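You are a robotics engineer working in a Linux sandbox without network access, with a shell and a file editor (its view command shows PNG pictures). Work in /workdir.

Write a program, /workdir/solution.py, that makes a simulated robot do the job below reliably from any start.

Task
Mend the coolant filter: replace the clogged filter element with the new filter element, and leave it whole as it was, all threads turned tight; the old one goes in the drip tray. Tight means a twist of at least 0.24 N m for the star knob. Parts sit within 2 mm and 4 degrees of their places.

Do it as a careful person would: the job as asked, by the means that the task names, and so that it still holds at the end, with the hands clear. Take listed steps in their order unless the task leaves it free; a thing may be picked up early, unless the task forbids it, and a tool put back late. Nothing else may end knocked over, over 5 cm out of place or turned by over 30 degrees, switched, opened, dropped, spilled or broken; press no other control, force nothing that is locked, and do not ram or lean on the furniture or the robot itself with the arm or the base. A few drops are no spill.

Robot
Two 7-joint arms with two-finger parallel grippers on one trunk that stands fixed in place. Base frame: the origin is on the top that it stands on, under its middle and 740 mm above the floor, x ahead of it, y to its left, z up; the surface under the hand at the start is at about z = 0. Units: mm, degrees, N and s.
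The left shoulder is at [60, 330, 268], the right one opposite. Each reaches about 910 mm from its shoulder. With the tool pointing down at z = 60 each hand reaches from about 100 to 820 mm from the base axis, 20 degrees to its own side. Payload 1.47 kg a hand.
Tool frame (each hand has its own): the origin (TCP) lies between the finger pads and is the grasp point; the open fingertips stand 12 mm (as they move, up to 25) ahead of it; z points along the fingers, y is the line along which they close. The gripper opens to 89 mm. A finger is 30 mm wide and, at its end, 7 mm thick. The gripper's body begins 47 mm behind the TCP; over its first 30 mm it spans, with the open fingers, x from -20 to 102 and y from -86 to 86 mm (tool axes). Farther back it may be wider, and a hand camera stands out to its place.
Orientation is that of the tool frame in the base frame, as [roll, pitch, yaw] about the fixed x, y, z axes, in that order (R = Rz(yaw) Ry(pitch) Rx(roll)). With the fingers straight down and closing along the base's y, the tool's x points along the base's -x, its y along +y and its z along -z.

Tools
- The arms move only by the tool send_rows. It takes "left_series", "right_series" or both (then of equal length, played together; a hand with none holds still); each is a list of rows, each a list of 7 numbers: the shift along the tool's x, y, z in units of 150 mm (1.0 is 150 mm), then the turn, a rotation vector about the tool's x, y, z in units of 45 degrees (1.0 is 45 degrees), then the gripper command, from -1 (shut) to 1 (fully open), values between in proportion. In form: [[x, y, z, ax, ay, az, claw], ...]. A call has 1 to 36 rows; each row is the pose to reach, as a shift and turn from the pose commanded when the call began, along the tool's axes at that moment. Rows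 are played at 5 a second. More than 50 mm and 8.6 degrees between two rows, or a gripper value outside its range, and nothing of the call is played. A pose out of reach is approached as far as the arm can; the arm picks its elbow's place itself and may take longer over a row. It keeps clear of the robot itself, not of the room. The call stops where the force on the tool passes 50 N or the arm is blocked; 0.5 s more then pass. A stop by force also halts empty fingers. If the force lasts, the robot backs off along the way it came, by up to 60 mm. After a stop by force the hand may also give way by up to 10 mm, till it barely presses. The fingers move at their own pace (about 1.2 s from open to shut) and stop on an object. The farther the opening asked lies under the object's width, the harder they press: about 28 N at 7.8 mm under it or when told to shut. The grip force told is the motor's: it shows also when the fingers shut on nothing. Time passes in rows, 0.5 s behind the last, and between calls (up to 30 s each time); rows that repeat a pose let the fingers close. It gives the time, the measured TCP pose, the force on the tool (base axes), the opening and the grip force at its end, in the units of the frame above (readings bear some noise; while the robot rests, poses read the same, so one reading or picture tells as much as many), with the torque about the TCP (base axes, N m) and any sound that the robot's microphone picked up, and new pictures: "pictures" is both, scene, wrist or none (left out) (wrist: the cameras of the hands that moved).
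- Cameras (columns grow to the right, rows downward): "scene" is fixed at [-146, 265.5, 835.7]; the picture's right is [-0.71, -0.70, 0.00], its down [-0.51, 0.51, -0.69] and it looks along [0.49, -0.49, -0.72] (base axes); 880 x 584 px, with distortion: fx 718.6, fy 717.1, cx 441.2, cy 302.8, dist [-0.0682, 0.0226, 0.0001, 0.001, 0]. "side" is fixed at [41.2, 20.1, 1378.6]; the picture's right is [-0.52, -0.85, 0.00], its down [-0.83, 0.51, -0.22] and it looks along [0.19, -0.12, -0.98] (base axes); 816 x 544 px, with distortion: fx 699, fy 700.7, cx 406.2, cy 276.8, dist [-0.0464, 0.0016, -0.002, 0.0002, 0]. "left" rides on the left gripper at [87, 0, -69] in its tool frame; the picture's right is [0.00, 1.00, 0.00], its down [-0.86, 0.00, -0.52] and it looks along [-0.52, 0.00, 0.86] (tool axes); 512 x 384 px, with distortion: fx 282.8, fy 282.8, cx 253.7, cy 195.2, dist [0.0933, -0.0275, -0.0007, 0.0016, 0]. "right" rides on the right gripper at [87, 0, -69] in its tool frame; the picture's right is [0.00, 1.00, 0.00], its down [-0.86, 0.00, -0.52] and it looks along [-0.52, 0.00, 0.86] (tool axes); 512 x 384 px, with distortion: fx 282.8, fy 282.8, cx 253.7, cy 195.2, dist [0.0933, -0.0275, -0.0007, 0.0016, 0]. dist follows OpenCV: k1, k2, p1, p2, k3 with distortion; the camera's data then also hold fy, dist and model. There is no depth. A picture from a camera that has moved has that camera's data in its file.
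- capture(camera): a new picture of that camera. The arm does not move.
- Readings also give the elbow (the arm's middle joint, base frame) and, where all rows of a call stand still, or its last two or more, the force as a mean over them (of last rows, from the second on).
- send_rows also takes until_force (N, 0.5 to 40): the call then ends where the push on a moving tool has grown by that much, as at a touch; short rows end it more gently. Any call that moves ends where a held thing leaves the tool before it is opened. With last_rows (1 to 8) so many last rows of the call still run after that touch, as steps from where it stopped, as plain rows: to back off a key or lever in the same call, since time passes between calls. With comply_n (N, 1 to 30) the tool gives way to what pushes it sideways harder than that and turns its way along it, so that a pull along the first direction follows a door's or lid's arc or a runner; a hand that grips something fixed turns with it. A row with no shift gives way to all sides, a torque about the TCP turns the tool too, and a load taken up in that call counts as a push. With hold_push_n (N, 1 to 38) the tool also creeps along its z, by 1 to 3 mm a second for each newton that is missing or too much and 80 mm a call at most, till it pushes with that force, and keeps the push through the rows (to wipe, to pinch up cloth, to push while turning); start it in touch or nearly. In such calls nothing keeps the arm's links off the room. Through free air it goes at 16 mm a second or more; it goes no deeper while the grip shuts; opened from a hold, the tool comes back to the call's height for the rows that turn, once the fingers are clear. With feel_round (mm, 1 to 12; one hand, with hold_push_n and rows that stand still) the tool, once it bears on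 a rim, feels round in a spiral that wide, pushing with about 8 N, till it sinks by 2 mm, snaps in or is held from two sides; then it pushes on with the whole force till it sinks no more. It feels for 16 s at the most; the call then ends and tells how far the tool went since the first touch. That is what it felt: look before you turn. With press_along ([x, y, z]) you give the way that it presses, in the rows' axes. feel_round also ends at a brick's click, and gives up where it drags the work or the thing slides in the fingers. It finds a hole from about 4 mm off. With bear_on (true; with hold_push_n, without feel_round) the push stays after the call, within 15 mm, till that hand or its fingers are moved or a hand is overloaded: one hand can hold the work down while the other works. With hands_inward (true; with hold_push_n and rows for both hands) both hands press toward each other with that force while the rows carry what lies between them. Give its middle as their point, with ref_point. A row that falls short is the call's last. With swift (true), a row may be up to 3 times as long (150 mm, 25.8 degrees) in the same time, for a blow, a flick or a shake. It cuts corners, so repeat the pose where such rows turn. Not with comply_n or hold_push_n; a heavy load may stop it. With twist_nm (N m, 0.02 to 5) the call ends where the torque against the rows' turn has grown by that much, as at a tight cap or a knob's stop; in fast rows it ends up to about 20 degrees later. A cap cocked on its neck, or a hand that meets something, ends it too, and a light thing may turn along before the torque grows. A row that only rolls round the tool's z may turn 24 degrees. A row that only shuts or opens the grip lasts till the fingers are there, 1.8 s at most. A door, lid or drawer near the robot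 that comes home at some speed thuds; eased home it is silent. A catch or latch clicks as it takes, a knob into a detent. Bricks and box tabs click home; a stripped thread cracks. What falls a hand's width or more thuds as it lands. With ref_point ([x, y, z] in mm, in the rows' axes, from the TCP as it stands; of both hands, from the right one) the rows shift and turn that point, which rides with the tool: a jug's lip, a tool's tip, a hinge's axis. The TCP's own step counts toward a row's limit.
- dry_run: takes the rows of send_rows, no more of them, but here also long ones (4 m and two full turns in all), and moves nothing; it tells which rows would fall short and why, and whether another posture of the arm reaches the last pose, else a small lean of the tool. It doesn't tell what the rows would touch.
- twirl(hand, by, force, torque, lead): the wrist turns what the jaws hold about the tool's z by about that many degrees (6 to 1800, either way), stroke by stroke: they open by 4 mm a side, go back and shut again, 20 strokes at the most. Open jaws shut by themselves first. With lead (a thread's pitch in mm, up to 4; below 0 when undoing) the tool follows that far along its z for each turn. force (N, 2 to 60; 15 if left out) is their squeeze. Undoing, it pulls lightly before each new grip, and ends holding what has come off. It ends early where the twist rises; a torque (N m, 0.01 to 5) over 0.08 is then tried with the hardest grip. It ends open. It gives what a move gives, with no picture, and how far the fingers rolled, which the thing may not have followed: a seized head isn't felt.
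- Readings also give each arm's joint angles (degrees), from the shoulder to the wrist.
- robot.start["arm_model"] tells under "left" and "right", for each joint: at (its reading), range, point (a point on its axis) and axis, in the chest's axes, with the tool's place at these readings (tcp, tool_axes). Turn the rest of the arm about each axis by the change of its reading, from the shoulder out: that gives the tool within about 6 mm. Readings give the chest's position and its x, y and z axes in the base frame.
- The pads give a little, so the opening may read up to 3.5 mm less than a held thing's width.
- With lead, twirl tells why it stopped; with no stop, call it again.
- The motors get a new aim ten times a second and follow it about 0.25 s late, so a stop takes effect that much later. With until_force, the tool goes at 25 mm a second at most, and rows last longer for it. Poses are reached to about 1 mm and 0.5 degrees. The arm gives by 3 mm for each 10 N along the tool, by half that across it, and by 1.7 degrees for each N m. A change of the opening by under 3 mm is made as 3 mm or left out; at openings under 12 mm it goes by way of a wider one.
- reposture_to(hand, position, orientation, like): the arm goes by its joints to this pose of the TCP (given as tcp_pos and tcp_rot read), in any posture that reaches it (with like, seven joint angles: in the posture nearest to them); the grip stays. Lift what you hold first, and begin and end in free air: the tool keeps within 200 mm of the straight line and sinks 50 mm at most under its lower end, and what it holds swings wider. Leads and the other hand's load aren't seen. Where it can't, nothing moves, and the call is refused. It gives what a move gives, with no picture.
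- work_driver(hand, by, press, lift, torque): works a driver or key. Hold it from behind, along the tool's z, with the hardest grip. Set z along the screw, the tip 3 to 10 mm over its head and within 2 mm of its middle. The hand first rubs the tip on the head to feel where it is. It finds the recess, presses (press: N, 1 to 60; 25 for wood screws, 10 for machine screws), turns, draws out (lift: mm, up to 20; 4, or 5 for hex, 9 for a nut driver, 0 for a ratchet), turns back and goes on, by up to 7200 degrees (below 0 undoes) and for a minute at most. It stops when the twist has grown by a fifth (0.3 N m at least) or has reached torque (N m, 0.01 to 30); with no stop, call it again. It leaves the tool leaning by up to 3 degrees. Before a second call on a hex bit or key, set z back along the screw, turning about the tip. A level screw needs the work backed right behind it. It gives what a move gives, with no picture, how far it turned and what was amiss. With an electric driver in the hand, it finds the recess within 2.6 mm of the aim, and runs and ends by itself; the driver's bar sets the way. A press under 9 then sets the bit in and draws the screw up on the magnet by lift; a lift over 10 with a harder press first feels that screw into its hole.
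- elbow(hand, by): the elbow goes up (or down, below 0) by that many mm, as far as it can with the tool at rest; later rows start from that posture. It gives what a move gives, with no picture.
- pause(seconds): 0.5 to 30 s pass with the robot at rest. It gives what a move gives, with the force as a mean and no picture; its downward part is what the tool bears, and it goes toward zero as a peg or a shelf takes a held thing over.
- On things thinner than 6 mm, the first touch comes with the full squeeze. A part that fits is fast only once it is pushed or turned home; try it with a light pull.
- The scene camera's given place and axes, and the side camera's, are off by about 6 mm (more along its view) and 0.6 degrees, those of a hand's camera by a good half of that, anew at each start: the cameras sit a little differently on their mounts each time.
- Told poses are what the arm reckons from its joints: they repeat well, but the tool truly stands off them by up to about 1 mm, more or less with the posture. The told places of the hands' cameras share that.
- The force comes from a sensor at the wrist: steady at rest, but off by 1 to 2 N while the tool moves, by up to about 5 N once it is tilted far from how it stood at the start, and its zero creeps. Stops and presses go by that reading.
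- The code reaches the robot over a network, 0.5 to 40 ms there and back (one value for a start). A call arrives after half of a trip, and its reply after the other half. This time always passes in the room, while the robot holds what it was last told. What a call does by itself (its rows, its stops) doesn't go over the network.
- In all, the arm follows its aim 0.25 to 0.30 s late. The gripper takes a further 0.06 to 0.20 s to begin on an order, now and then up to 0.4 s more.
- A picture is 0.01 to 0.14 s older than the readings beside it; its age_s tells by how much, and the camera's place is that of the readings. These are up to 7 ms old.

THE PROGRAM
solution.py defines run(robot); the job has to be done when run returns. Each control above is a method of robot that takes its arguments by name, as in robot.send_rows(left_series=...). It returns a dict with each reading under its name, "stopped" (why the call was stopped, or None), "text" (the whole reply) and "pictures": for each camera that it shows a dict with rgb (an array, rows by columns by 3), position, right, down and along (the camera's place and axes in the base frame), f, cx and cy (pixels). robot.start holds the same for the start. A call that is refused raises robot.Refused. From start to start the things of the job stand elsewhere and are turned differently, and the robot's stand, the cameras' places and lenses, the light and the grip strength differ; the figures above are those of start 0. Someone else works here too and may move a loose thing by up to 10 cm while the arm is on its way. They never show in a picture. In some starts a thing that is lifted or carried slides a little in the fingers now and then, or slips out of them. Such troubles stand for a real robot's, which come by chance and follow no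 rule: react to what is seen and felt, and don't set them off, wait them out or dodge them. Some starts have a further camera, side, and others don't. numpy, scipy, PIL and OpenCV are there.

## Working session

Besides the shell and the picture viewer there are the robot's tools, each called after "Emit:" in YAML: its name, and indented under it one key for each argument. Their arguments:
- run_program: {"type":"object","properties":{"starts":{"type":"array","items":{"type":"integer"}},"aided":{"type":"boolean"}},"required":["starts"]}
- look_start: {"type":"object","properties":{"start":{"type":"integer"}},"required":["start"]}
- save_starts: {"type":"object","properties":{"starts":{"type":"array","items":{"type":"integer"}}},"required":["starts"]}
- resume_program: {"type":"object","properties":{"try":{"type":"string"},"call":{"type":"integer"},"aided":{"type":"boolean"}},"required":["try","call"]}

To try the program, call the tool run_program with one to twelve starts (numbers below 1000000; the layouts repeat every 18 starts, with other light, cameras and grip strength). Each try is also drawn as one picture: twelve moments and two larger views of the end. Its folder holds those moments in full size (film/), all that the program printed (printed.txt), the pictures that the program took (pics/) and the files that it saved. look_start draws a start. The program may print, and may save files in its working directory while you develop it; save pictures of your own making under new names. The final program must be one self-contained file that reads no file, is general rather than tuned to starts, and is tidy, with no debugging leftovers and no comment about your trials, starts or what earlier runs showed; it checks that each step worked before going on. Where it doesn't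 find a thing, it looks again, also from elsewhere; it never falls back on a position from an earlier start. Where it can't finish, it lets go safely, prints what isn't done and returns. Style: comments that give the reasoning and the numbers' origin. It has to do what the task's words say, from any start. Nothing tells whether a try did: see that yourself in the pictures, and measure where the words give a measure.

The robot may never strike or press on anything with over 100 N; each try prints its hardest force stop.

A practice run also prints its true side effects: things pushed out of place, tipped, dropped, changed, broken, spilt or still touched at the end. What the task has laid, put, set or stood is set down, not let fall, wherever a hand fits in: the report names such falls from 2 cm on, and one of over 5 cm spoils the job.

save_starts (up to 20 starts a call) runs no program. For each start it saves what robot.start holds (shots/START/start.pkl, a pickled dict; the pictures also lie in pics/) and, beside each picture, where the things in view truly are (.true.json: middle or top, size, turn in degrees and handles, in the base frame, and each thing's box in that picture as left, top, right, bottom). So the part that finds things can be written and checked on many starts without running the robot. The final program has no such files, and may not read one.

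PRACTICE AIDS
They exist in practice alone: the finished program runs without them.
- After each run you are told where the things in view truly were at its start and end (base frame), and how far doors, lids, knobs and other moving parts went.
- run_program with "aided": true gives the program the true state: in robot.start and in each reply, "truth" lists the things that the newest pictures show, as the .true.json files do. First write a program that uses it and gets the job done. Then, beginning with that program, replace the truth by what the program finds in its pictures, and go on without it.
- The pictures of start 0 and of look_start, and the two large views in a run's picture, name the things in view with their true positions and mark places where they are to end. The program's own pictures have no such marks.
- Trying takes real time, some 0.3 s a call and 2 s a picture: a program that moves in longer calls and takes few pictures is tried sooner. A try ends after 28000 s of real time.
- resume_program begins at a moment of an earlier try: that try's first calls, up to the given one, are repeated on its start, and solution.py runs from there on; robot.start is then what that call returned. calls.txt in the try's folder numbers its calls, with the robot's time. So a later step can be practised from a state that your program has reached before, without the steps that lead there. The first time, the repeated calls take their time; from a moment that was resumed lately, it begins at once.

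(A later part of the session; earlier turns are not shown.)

```bash
cd /workdir && ls -la . src dev && cat build.sh && cat src/10_head.py src/20_parts.py
```

```text
.:
total 80
drwxr-xr-x  9 agent agent  4096 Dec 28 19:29 .
drwxr-xr-x 22 root  root   4096 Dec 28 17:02 ..
-rwxr-xr-x  1 agent agent   246 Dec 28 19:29 build.sh
drwxr-xr-x  2 agent agent  4096 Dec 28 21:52 dev
-rw-r--r--  1 agent agent   734 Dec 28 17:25 montage.py
drwxr-xr-x  2 agent agent  4096 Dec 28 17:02 pics
drwxr-xr-x 38 agent agent  4096 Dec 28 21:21 runs
drwxr-xr-x 20 agent agent  4096 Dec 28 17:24 shots
-rw-r--r--  1 agent agent   616 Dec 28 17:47 show.py
-rw-r--r--  1 agent agent 30602 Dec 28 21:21 solution.py
drwxr-xr-x  2 agent agent  4096 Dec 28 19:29 src
drwxr-xr-x  3 agent agent  4096 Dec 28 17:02 start0
drwxr-xr-x  2 agent agent  4096 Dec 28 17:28 v

dev:
total 116
drwxr-xr-x 2 agent agent  4096 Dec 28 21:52 .
drwxr-xr-x 9 agent agent  4096 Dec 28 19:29 ..
-rw-r--r-- 1 agent agent   693 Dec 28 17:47 cam.py
-rw-r--r-- 1 agent agent   654 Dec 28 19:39 common.py
-rw-r--r-- 1 agent agent  4457 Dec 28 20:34 debug.py
-rw-r--r-- 1 agent agent  3617 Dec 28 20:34 fake.py
-rwxr-xr-x 1 agent agent   204 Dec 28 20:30 fall.sh
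-rw-r--r-- 1 agent agent  3727 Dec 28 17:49 lib0.py
-rw-r--r-- 1 agent agent   893 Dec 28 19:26 ov.py
-rw-r--r-- 1 agent agent  1780 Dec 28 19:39 t_cal.py
-rw-r--r-- 1 agent agent  1479 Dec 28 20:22 t_cal2.py
-rw-r--r-- 1 agent agent  1007 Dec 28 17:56 t_coarse.py
-rw-r--r-- 1 agent agent  2927 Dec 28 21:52 t_col.py
-rw-r--r-- 1 agent agent   810 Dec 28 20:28 t_f2.py
-rw-r--r-- 1 agent agent   708 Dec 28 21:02 t_f3.py
-rw-r--r-- 1 agent agent  3134 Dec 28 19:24 t_plan.py
-rw-r--r-- 1 agent agent  2152 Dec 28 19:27 t_shape.py
-rw-r--r-- 1 agent agent  1513 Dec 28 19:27 t_shape2.py
-rw-r--r-- 1 agent agent  1807 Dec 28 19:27 t_shape3.py
-rw-r--r-- 1 agent agent   921 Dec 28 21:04 t_spot.py
-rw-r--r-- 1 agent agent 15035 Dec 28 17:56 vis.py
-rw-r--r-- 1 agent agent   779 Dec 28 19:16 x1.py
-rw-r--r-- 1 agent agent  1276 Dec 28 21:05 x2.py
-rw-r--r-- 1 agent agent   873 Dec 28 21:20 x3.py
-rw-r--r-- 1 agent agent  2136 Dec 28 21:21 x4.py

src:
total 64
drwxr-xr-x 2 agent agent  4096 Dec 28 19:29 .
drwxr-xr-x 9 agent agent  4096 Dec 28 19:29 ..
-rw-r--r-- 1 agent agent  1710 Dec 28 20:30 10_head.py
-rw-r--r-- 1 agent agent  2819 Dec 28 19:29 20_parts.py
-rw-r--r-- 1 agent agent 11722 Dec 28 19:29 30_vision.py
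-rw-r--r-- 1 agent agent 12215 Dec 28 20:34 40_arm.py
-rw-r--r-- 1 agent agent 22312 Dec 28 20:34 50_job.py
#!/bin/bash
# build.sh [final|extra files]
cd /workdir
if [ "$1" = final ]; then cat src/*.py > solution.py; else cat src/*.py dev/debug.py "$@" > solution.py; fi
python3 -c "import ast;ast.parse(open('solution.py').read())" && wc -l solution.py
"""Replace the element of the coolant filter.

The filter is a stack on one tie rod: element, pressure plate, housing, sealing
collar, star knob.  The right hand takes it apart from the top, parks each part
on a free patch of the bench, stands the clogged element in the drip tray, and
builds the stack up again round the new one.  Units: mm, degrees, N.
"""
from dataclasses import dataclass

import cv2
import numpy as np
from scipy.optimize import least_squares
from scipy.spatial import ConvexHull
from scipy.spatial.transform import Rotation


class Trouble(Exception):
    """A step did not work."""


class NoRoom(Trouble):
    """The arm can't get to a place without touching something."""


class Slip(Trouble):
    """The held part has left the fingers."""


def unit(angle):
    return np.array([np.cos(np.radians(angle)), np.sin(np.radians(angle))])


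def bearing(v):
    return float(np.degrees(np.arctan2(v[1], v[0])))


def wrap(angle, period=360):
    return (angle + period / 2) % period - period / 2


def turn(vector):
    """Rotation matrix of a rotation vector in degrees."""
    return cv2.Rodrigues(np.radians(np.asarray(vector, float)))[0]


def spin(angle):
    return turn([0, 0, angle])


def at(xy, z):
    return np.array([xy[0], xy[1], z], float)


def ring(radius, z, lobes=0.0):
    """72 points on a level circle; with lobes, on the knob's six-pointed star."""
    a = np.radians(np.arange(0, 360, 5))
    r = radius - lobes * (1 - np.cos(6 * a)) / 2
    return np.c_[r * np.cos(a), r * np.sin(a), np.full(len(a), z)]


def box(half_x, half_y, bottom, top):
    return np.array([[x, y, z] for x in (-half_x, half_x) for y in (-half_y, half_y) for z in (bottom, top)], float)


# ------------------------------------------------------------------ the things

@dataclass(frozen=True, eq=False)
class Part:
    name: str
    colour: str
    shape: np.ndarray    # the coloured piece that is looked for, its foot at the origin
    radius: float
    height: float
    width: float         # across the place where it is gripped
    grip: float          # the TCP's height over its foot when it is gripped
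    seat: float          # the height of its foot in the whole filter


# The fingertips stand 21 to 25 mm ahead of the TCP, so each grip height leaves
# them a few mm over whatever lies under the gripped piece.
KNOB = Part("star knob", "dark", np.r_[ring(19.7, 10.5, 3.4), ring(19.7, 21.8, 3.4)], 20, 22, 35, 31, 121)
COLLAR = Part("sealing collar", "red", np.r_[ring(11.1, 0.3), ring(11.1, 8.6)], 11, 9, 22, 27, 112)
HOUSING = Part("filter housing", "blue", np.r_[ring(28.8, 0), ring(28.8, 81.3)], 29, 82, 58, 78, 30)
PLATE = Part("pressure plate", "yellow", np.r_[ring(19.1, 0), ring(19.1, 3), ring(9, 13.7)], 19, 14, 18, 31, 92)
OLD = Part("clogged element", "dark", np.r_[ring(21, 0), ring(21, 55.7)], 21, 56, 42, 60, 36)
NEW = Part("new element", "green", np.r_[ring(21, 52.5), ring(21, 55.7)], 21, 56, 42, 60, 36)

ROD_TOP = 128
PITCH = 1.25
BASE_PLATE = box(46.5, 68.3, 0, 6)
TRAY = box(55, 70, 0, 30)
TRAY_FLOOR = 4

# The leaflet is a board of 420 x 300 mm that leans back at 60 degrees on a
# stand 190 mm deep.  Its coloured drawings serve as landmarks: colour, mm to
# the left of the board's middle, mm up the board.
DRAWINGS = (("blue", -151, 215), ("blue", -186, 258), ("blue", -51, 76), ("blue", -152, 78),
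            ("red", 150, 74), ("red", 116, 124), ("yellow", -50, 202), ("yellow", -85, 257),
            ("green", 51, 226), ("green", 16, 264))


@dataclass
class Place:
    """Where a thing's foot is, and how the thing is turned."""
    pos: np.ndarray
    rot: np.ndarray

    @property
    def xy(self):
        return self.pos[:2]

    @property
    def yaw(self):
        return bearing(self.rot[:, 0])

    def outward(self, points):
        return points @ self.rot.T + self.pos

    def inward(self, points):
        return (points - self.pos) @ self.rot

    def inverse(self):
        return Place(-self.pos @ self.rot, self.rot.T)

    def raised(self, height):
        return Place(self.pos + [0, 0, height], self.rot)

    def __mul__(self, other):
        return Place(self.outward(other.pos), self.rot @ other.rot)


def standing(xy, z=0.0, yaw=0.0):
    return Place(at(xy, z), spin(yaw))


def leaflet_gap(leaflet, points):
    """Distance of points from the wedge that the leaflet and its stand fill."""
    x, y, z = np.moveaxis(leaflet.inward(points), -1, 0)
    return np.max([np.abs(y) - 210, z * 0.5 - (x + 92) * 0.866, z - 266, x - 98], axis=0)
```

```bash
cd /workdir && cat src/30_vision.py
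```

```text
# ---------------------------------------------------------------------- seeing

class View:
    """A picture with its camera's place; mount corrects that (shift in mm, turn in degrees)."""

    def __init__(self, picture, mount=np.zeros(6)):
        self.picture = picture
        self.hidden = np.zeros(picture["rgb"].shape[:2], np.uint8)
        self.lens = np.array([[picture["f"], 0, picture["cx"]],
                              [0, picture.get("fy", picture["f"]), picture["cy"]], [0, 0, 1]])
        self.dist = np.array(picture.get("dist", np.zeros(5)), float)
        self.remount(mount)
        # The brighter half of any picture is bench, wall or arm, all nearly
        # grey: scaling it to one value takes out brightness and colour cast.
        rgb = picture["rgb"].astype(np.float32)
        light = rgb.sum(2)
        self.rgb = rgb * (np.float32([180, 177, 162]) / np.median(rgb[light >= np.median(light)], axis=0))
        self.tints = {}

    def remount(self, mount):
        axes = np.array([self.picture[k] for k in ("right", "down", "along")], float).T
        self.camera = Place(np.array(self.picture["position"], float) + axes @ mount[:3], axes @ turn(mount[3:]))

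    def project(self, points):
        """Pixels of points; those behind the camera or far outside its view land off the picture."""
        x, y, z = self.camera.inward(np.atleast_2d(points)).T
        x, y = x / np.maximum(z, 1), y / np.maximum(z, 1)
        k1, k2, p1, p2, k3 = self.dist
        r2 = x * x + y * y
        near = np.minimum(r2, 1.6)
        scale = 1 + near * (k1 + near * (k2 + near * k3))
        u = x * scale + 2 * p1 * x * y + p2 * (near + 2 * x * x)
        v = y * scale + 2 * p2 * x * y + p1 * (near + 2 * y * y)
        pixels = np.c_[u, v] * np.diag(self.lens)[:2] + self.lens[:2, 2]
        return np.where((z > 1)[:, None], np.clip(pixels, -3000, 3000), -3000)

    def ground(self, pixel, z):
        """The point at height z that a pixel shows."""
        flat = cv2.undistortPoints(np.float64([[pixel]]), self.lens, self.dist).ravel()
        ray = self.camera.rot @ [flat[0], flat[1], 1]
        return self.camera.pos + ray * (z - self.camera.pos[2]) / min(ray[2], -1e-3)

    def tint(self, colour):
        """For each pixel: by how much it passes the limit for this colour.

        Hue is judged by contrasts between channels, which shade leaves alone.
        Each limit lies midway between the part and whatever comes nearest to
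        it: the blue-grey base plate, the old element's dull cap, the bench.
        """
        if colour not in self.tints:
            r, g, b = cv2.split(cv2.GaussianBlur(self.rgb, (0, 0), 0.7))

            def over(first, second):
                return (first - second) / (first + second + 14)

            dark = over(85, np.maximum(np.maximum(r, g), b))
            self.tints = {"blue": over(b, r) - 0.3, "green": over(g, np.maximum(r, b)) - 0.19,
                          "red": over(r, g) - 0.31, "yellow": np.minimum(over(g, b) - 0.28, 0.36 - over(r, g)),
                          "dark": dark, "slate": dark + over(b, r) + 0.08}
        return self.tints[colour]

    def mask(self, colour):
        return (self.tint(colour) > 0) & (self.hidden == 0)

    def cover(self, points):
        """The pixels inside the outline of a convex body."""
        image = np.zeros_like(self.hidden)
        hull = cv2.convexHull(np.int32(self.project(points) * 16))
        return cv2.fillConvexPoly(image, hull, 1, shift=4) > 0

    def hide(self, points):
        self.hidden[self.cover(points)] = 1

    def shown(self, pixels):
        """Which pixels lie in the picture and are not hidden."""
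        return sample(1 - self.hidden.astype(np.float32), pixels) > 0.99

    def match(self, points, colour):
        """How well a body's outline and the patch of its colour there overlap (0 to 1), and how much of it shows."""
        whole = cv2.contourArea(cv2.convexHull(np.float32(self.project(points))))
        inside = self.cover(points) & (self.hidden == 0)
        if whole < 20 or inside.sum() < 20:
            return 0.0, 0.0
        reach = 2 * int(1 + 0.2 * np.sqrt(whole)) + 1
        around = cv2.dilate(np.uint8(inside), np.ones((reach, reach), np.uint8)) > 0
        patch = self.mask(colour) & around
        return (patch & inside).sum() / (patch | inside).sum(), inside.sum() / whole


def sample(image, pixels):
    grid = np.float32(pixels).reshape(-1, 2)
    rows = np.zeros((-(-len(grid) // 1000) * 1000, 2), np.float32)   # remap takes 32767 a row at most
    rows[:len(grid)] = grid
    values = cv2.remap(image, rows.reshape(-1, 1000, 2), None, cv2.INTER_LINEAR)
    return values.reshape(len(rows), *image.shape[2:])[:len(grid)].reshape(*np.shape(pixels)[:-1], *image.shape[2:])


def find_leaflet(views):
    """Let the drawings vote for the leaflet's place on a 5 mm grid; None where too few agree."""
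    x, y = np.meshgrid(np.arange(-100, 1000, 5.0), np.arange(-700, 800, 5.0), indexing="ij")
    plans = []
    for colour, _, up in DRAWINGS:
        points = np.c_[x.ravel(), y.ravel(), np.full(x.size, 3 + 0.866 * up)]
        seen = [sample(np.float32(v.mask(colour)), v.project(points)).reshape(x.shape) for v in views]
        # Blurring by 8 mm allows for the cameras' errors; the cap keeps one big patch from outvoting the rest.
        plans.append(sum(np.minimum(cv2.GaussianBlur(s, (0, 0), 1.6), 0.25) for s in seen))
    best = (0, 0, None)
    for yaw in range(-90, 91, 2):
        votes = []
        for plan, (_, left, up) in zip(plans, DRAWINGS):
            dx, dy = spin(yaw)[:2, :2] @ [0.5 * up - 91, left] / 5
            votes.append(cv2.warpAffine(plan, np.float32([[1, 0, -dy], [0, 1, -dx]]), plan.shape[::-1]))
        total = np.sqrt(votes).sum(0)
        i = np.unravel_index(total.argmax(), total.shape)
        if total[i] > best[0]:
            best = (total[i], sum(v[i] > 0.08 for v in votes), standing((x[i], y[i]), 0, yaw))
    return best[2] if best[1] >= 7 else None


def sightings(views, shape, colour, z, allowed):
    """Patches of a colour that have the outline of an upright body at height z, as (match, xy), best first."""
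    found = []
    middle = (shape[:, 2].min() + shape[:, 2].max()) / 2
    for view in views:
        count, _, stats, centres = cv2.connectedComponentsWithStats(np.uint8(view.mask(colour)))
        for i in range(1, count):
            xy = view.ground(centres[i], z + middle)[:2]
            if stats[i, cv2.CC_STAT_AREA] >= 25 and np.abs(xy).max() < 1100 and allowed(view, at(xy, z + middle)):
                match, shown = view.match(shape + at(xy, z), colour)
                found.append((match * min(1, shown), xy))
    return sorted(found, key=lambda f: -f[0])


def find_tray(views, allowed):
    """Fit the tray's box to the largest yellow patches; gives (match, place)."""
    best = (0, None)
    for _, xy in sightings(views, ring(62, 15), "yellow", 0, allowed)[:2]:
        def match(x):
            fits = [v.match(standing(x[:2], 0, x[2]).outward(TRAY), "yellow") for v in views]
            return max(m * min(1, s / 0.7) for m, s in fits)

        guess = max((np.r_[xy, yaw] for yaw in range(0, 180, 30)), key=match)
        for step in (16, 16, 8, 8, 4, 2):
            for axis in np.eye(3):
                guess = max((guess, guess + step * axis, guess - step * axis), key=match)
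        best = max(best, (match(guess), standing(guess[:2], 0, guess[2])), key=lambda b: b[0])
    return best


def outline(view, shape, place):
    """Points of a body that lie on its outline in a view, with the outline's outward normals."""
    if shape is KNOB.shape:
        # The star is not convex: flanks that face the camera show their lower edge, the others their upper one.
        lower, upper = np.split(shape, 2)
        outward = np.cross(np.roll(lower, -1, 0) - np.roll(lower, 1, 0), [0, 0, 0.1])
        facing = ((place.inward(view.camera.pos) - lower) * outward).sum(1) > 0
        points = np.where(facing[:, None], lower, upper)
        here, ahead, out = (view.project(place.outward(points + d)) for d in (0, np.cross([0, 0, 1], outward), outward))
        normals = (ahead - here)[:, ::-1] * [1, -1]
        normals *= np.sign((normals * (out - here)).sum(1, keepdims=True))
        return points, normals / (np.linalg.norm(normals, axis=1, keepdims=True) + 1e-9)
    pixels = view.project(place.outward(shape))
    hull = ConvexHull(pixels, qhull_options="QJ").vertices
    points, normals = [], []
    for i, j in zip(hull, np.roll(hull, -1)):
        along = pixels[j] - pixels[i]
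        length = np.hypot(*along)
        # A long stretch is a true edge only on a box or up a cylinder's side; elsewhere it bridges a hollow.
        true_edge = len(shape) == 8 or np.hypot(*(shape[j] - shape[i])[:2]) < 2.6
        if length > 0.05 and true_edge:
            n = int(min(length, 600) / 4) + 1
            points += [shape[i] + (shape[j] - shape[i]) * (k + 0.5) / n for k in range(n)]
            normals += [np.array([along[1], -along[0]]) / length] * n
    return np.reshape(points, (-1, 3)), np.reshape(normals, (-1, 2))


def edges(view, shape, place, colour, reach):
    """Seek a body's outline within reach pixels: the points found, their normals and pixels, and how many were sought."""
    points, normals = outline(view, shape, place)
    if len(points) == 0:
        return points, normals, normals, 0
    steps = np.arange(-reach - 4, reach + 4.1, 0.5)
    lines = view.project(place.outward(points))[:, None] + steps[:, None] * normals[:, None]
    tint, rgb = np.clip(sample(view.tint(colour), lines), -0.4, 0.3), sample(view.rgb, lines)
    shown = view.shown(lines)
    keep, pixels = [], []
    for i in range(len(points)):
        # The steepest fall of the tint, from a value near the limit or over it.
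        drop = (tint[i, 5:-11] - tint[i, 11:-5]) * (tint[i, 4:-12] > -0.15)
        k = 8 + int(np.argmax(drop * (1 - 0.3 * np.abs(steps[8:-8]) / reach)))
        if drop[k - 8] < 0.09 or not shown[i, k - 6:k + 7].all():
            continue
        # The edge lies where the colour is halfway from that inside to that outside.
        inner, outer = rgb[i, k - 6:k - 3].mean(0), rgb[i, k + 4:k + 7].mean(0)
        mix = (rgb[i, k - 4:k + 5] - outer) @ (inner - outer) / max(((inner - outer) ** 2).sum(), 1)
        keep.append(i)
        pixels.append(lines[i, k] + normals[i] * 0.5 * (np.clip(mix, -0.1, 1.1).sum() - 4.5))
    return points[keep], normals[keep], np.reshape(pixels, (-1, 2)), shown[:, len(steps) // 2].sum()


def fit(scene, start, spread, reaches=(8, 4, 2), first=None):
    """Fit parameters to outlines.

    scene(x) lists (view, shape, place, colour) for the parameters x; spread
    says how far each is expected to lie from start.  Gives x and the share of
    the visible outline that ends within a pixel of an edge.
    """
    start = np.array(start, float)
    x = start if first is None else first
    for reach in reaches:
        found = [edges(*item, reach) for item in scene(x)]
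        if sum(len(f[0]) for f in found) < 10:
            return x, 0.0

        def misses(y):
            return np.concatenate([((view.project(place.outward(points)) - pixels) * normals).sum(1)
                                   for (view, _, place, _), (points, normals, pixels, _) in zip(scene(y), found)])

        def costs(y):
            # Cauchy's loss, so that edges of other things count for little.
            miss = misses(y) / (0.2 * reach)
            return np.r_[np.sign(miss) * np.sqrt(np.log1p(miss ** 2)), 2 * (y - start) / spread]

        x = least_squares(costs, x, max_nfev=12).x
    return x, (np.abs(misses(x)) < 1).sum() / max(sum(f[3] for f in found), 20)
```

```bash
cd /workdir && cat src/40_arm.py
```

```text
# ---------------------------------------------------------------------- moving

def downward(yaw, lean=0.0):
    """The tool pointing down with its camera toward yaw; lean tips the wrist that way too."""
    return spin(yaw) @ turn([0, lean, 0]) @ turn([180, 0, 0])


def fingertip(opening):
    """How far the fingertips stand ahead of the TCP: they swing on arcs, from 25 mm shut to 12 mm open."""
    return 25.2 - 13.2 * ((opening - 16) / 73) ** 2


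class Arm:
    """One arm: its kinematics, its newest readings and the commands that move it."""

    def __init__(self, robot, hand, readings):
        self.robot, self.hand, self.readings = robot, hand, readings
        model = robot.start["arm_model"][hand]
        chest = Place(np.array(readings["chest position"]), np.array(readings["chest axes"]).T)
        self.zero, self.limits = np.array(model["at"]), np.array(model["range"])
        self.points, self.axes = chest.outward(np.array(model["point"])), np.array(model["axis"]) @ chest.rot.T
        self.axes /= np.linalg.norm(self.axes, axis=1, keepdims=True)
        self.first = chest * Place(np.array(model["tcp"]), np.array(model["tool_axes"]).T)
        self.base = self.points[0, :2]
        self.asked = self.opening
        self.load = None    # the held part, and its place in the tool's frame

    def reading(self, name):
        return np.array(self.readings[f"{self.hand}_{name}"], float)

    @property
    def tool(self):
        return Place(self.reading("tcp_pos"), Rotation.from_euler("xyz", self.reading("tcp_rot"), True).as_matrix())

    @property
    def joints(self):
        return self.reading("joint angles")

    @property
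    def opening(self):
        return float(self.reading("opening"))

    def forward(self, q):
        """For rows of joint angles: the TCPs, the tools' axes, and a point and the axis of each joint."""
        rot, pos, points, axes = np.tile(np.eye(3), (len(q), 1, 1)), 0, [], []
        for i, (point, axis) in enumerate(zip(self.points, self.axes)):
            points.append(rot @ point + pos)
            axes.append(rot @ axis)
            rot = rot @ Rotation.from_rotvec(np.outer(q[:, i] - self.zero[i], axis), True).as_matrix()
            pos = points[-1] - rot @ point
        return rot @ self.first.pos + pos, rot @ self.first.rot, np.stack(points, 1), np.stack(axes, 1)

    def solve(self, tools, seeds):
        """Joint angles for tool places, by damped least squares, and which of them are reached.

        The third joint stays as in the seeds: it picks the elbow's side.
        """
        want, want_rot = np.array([t.pos for t in tools]), np.array([t.rot for t in tools])
        q, free = np.array(seeds, float), [0, 1, 3, 4, 5, 6]
        for _ in range(20):
            pos, rot, points, axes = self.forward(q)
            miss = np.c_[want - pos, 200 * Rotation.from_matrix(want_rot @ rot.transpose(0, 2, 1)).as_rotvec()]
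            slope = np.concatenate([np.cross(axes, pos[:, None] - points), 200 * axes], 2)[:, free]
            step = np.linalg.solve(slope @ slope.transpose(0, 2, 1) + 20 * np.eye(6), slope @ miss[..., None])
            q[:, free] += np.clip(np.degrees(step[..., 0]), -15, 15)
        inside = (q > self.limits[:, 0] + 2) & (q < self.limits[:, 1] - 2)
        return q, inside.all(1) & (np.abs(miss).max(1) < 1)

    def seed(self, tool, swivel):
        """A posture near that for a tool place: elbow up, and swivel degrees to the side."""
        azimuth, sign = bearing(tool.xy - self.base), np.sign(self.axes[0, 2])
        return [sign * azimuth - swivel, 0, swivel, 120, 0, 60, wrap(sign * (azimuth - tool.yaw))]

    def body(self, q):
        """Balls that cover arm, hand and load in rows of postures: their centres and radii."""
        pos, rot, points, axes = self.forward(q)
        shoulder, elbow, wrist, flange = (points[:, i] for i in (0, 3, 4, 6))
        links = [(shoulder + side * 65 * axes[:, 1], 60) for side in (-1, 1)]
        links += [(elbow + side * 45 * axes[:, 3], 55) for side in (-1, 1)]
        links += [((shoulder + points[:, 2]) / 2, 65), (points[:, 2], 60), (wrist, 60), (flange, 55)]
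        links += [(elbow + (wrist - elbow) * k / 4, 65) for k in (1, 2, 3)]
        half, tip = self.opening / 2, fingertip(self.opening)
        hand = [((x, side * (half + 3), tip - 8), 8) for x in (-8, 8) for side in (-1, 1)]
        hand += [((0, side * (half + out), tip - back), 16) for out, back in ((3, 28), (12, 50), (26, 72))
                 for side in (-1, 1)]
        hand += [((0, side * 35, -85), 38) for side in (-1, 1)]
        hand += [((0, 0, -135), 55), ((50, 0, -95), 20), ((87, 0, -69), 22)]
        if self.load:
            part, place = self.load
            low = min(part.radius, part.height / 2)
            hand += [(place.outward(np.array([0, 0, z])), part.radius) for z in (low, part.height - low)]
        centres = [c for c, _ in links] + [rot @ np.array(c, float) + pos for c, _ in hand]
        return np.stack(centres, 1), np.array([r for _, r in links + hand], float)

    def call(self, control, **arguments):
        """Use a control of the robot, keep the readings, and give the reason for a stop, if any."""
        reply = getattr(self.robot, control)(**arguments)
        self.readings.update(reply)
        return reply["stopped"]

    def send(self, steps, **options):
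        """Play rows of shift (mm) and turn (degrees) in the tool's axes."""
        claw = float(np.clip(self.asked / 44.5 - 1, -1, 1))
        rows = [[*(np.array(step, float) / ([150] * 3 + [45] * 3)).tolist(), claw] for step in steps]
        return self.call("send_rows", **{self.hand + "_series": rows}, **options)

    def move(self, goal, pace=30.0, **options):
        """Take the tool straight to a place, by pace mm and 6 degrees a row at most."""
        while True:
            way = self.tool.inverse() * goal
            whole = np.r_[way.pos, Rotation.from_matrix(way.rot).as_rotvec(degrees=True)]
            count = int(max(np.linalg.norm(whole[:3]) / pace, np.linalg.norm(whole[3:]) / 6)) + 1
            stopped = self.send([whole * k / count for k in range(1, min(count, 36) + 1)], **options)
            if stopped or count <= 36:
                return stopped

    def set_fingers(self, opening):
        self.asked = opening
        self.send([np.zeros(6)])

    def assume(self, q):
        """Go to a posture by the joints."""
        pos, rot, _, _ = self.forward(q[None])
        return self.call("reposture_to", hand=self.hand, position=pos[0].tolist(), like=q.tolist(),
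                         orientation=Rotation.from_matrix(rot[0]).as_euler("xyz", True).tolist())


class Room:
    """What is known to stand about, and ways that keep clear of it."""

    def __init__(self, arms):
        self.arms = arms
        self.leaflet = None
        self.posts = {}     # name: (xy, radius, height) of an upright cylinder round the thing
        # No wall can stand where the arms start, where their shoulders swing, or in the aisle behind them.
        self.known = [ring(140, 0)[::3, :2] + arm.base - [back, 0] for arm in arms for back in (0, 200)]
        for arm in arms:
            centres, radii = arm.body(arm.joints[None])
            self.known += [ring(r - 20, 0)[::6, :2] + c[:2] for c, r in zip(centres[0], radii)]

    def vouch(self, points):
        """Something stands at these points, so no wall does."""
        self.known.append(points[:, :2])

    def wall_gap(self, points):
        """How far points lie inside the outline of all that is known: walls may stand anywhere beyond."""
        sides = ConvexHull(np.concatenate(self.known)).equations
        return -(points[..., :2] @ sides[:, :2].T + sides[:, 2]).max(-1)

    def gap(self, points, arm, ignore=()):
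        """Distance of points from the things, the trunk and the other arm."""
        other = next(a for a in self.arms if a is not arm)
        posts = [post for name, post in self.posts.items() if name not in ignore]
        posts += [(other.base, 52, 270), (other.base, 66, 20), (arm.base, 66, 20), (arm.base, 52, 200)]
        gaps = []
        for xy, radius, height in posts:
            out, over = np.linalg.norm(points[..., :2] - xy, axis=-1) - radius, points[..., 2] - height
            gaps.append(np.where((out > 0) & (over > 0), np.hypot(out, over), np.maximum(out, over)))
        # The trunk: a foot with a bracket, and a pole that leans back.
        balls = [((0, 0, 30), 55), ((45, 0, 95), 38)] + [((-16 * k, 0, 100 + 60 * k), 42) for k in range(11)]
        centres, radii = other.body(other.joints[None])
        gaps += [np.linalg.norm(points - c, axis=-1) - r for c, r in balls + list(zip(centres[0], radii))]
        if self.leaflet:
            gaps.append(leaflet_gap(self.leaflet, points))
        return np.min(gaps, axis=0)

    def judge(self, arm, q, ignore=()):
        """For rows of postures: the least gap, and a score in mm that grows with gaps up to 35 mm.

        Passing the known outline costs less than nearing a thing, for mostly no wall is there.
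        """
        centres, radii = arm.body(q)
        gaps = np.c_[self.gap(centres[:, 2:], arm, ignore) - radii[2:]]
        beyond = np.minimum(self.wall_gap(centres) - radii, 10).min(1)
        return gaps.min(1), np.minimum(gaps.min(1), 35) + 0.2 * np.minimum(gaps, 35).mean(1) + 1.5 * beyond

    def choose(self, arm, tools, costs, rises, ignore=()):
        """The best of several tool places, each to be entered from above: it and the posture up there.

        rises lists the heights from which it may be entered, each with a cost of its own.
        """
        swivels = np.repeat([0, -25, 25, -50, 50, -75, 75], len(tools))
        options = list(tools) * 7
        q = np.array([arm.seed(tool, swivel) for tool, swivel in zip(options, swivels)])
        # A small swivel and a last joint near its middle leave room for whatever comes next.
        costs = np.tile(np.zeros(len(tools)) + costs, 7) + 0.08 * np.abs(swivels) + 0.05 * np.abs(q[:, 6])
        score, best = np.full(len(q), np.inf), (-np.inf, None, None)
        for rise, cost in rises:
            q, reached = arm.solve([tool.raised(rise) for tool in options], q)
            gap, here = self.judge(arm, q, ignore)
            score = np.minimum(score, np.where(reached & (gap > 0), here, -np.inf))
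            i = int((score - costs).argmax())
            if score[i] - costs[i] - cost > best[0]:
                best = (score[i] - costs[i] - cost, options[i], q[i])
        if best[1] is None:
            raise NoRoom("the hand has no room")
        return best[1:]

    def routes(self, arm, goal):
        """Ways to a posture that touch nothing known, best first: direct, or by a posture set in, out, up or aside."""
        middle = (arm.joints + goal) / 2
        pos, rot, _, _ = arm.forward(middle[None])
        outward = at(unit(bearing(pos[0, :2] - arm.base)), 0)
        detours = [(out, up, swivel) for out in (0, -90, -180, 90) for up in (0, 40, 100, 180) for swivel in (0, -35, 35)]
        vias, reached = arm.solve([Place(pos[0] + out * outward, rot[0]).raised(up) for out, up, _ in detours],
                                  [middle + np.array([-swivel, 0, swivel, 0, 0, 0, 0]) for _, _, swivel in detours])
        ways = np.array([np.r_[np.linspace(arm.joints, via, 13)[1:], np.linspace(via, goal, 13)[1:]]
                         for via in vias[reached]]).reshape(-1, 24, 7)
        gap, score = self.judge(arm, ways.reshape(-1, 7))
        gap, score = gap.reshape(-1, 24).min(1), score.reshape(-1, 24)
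        score = score.min(1) + score.mean(1) - 0.1 * np.linalg.norm(vias[reached] - middle, axis=1)
        return [ways[i] for i in np.argsort(-score) if gap[i] > 0]

    def travel(self, arm, goal):
        """Bring the arm to a posture; gives the reason if it was stopped on the way."""
        for attempt in range(6):
            routes = self.routes(arm, goal)
            if len(routes) <= attempt:
                break
            try:
                return arm.assume(routes[attempt][11]) or arm.assume(goal)
            except arm.robot.Refused:
                pass
        raise NoRoom(f"the {arm.hand} arm finds no free way")
```

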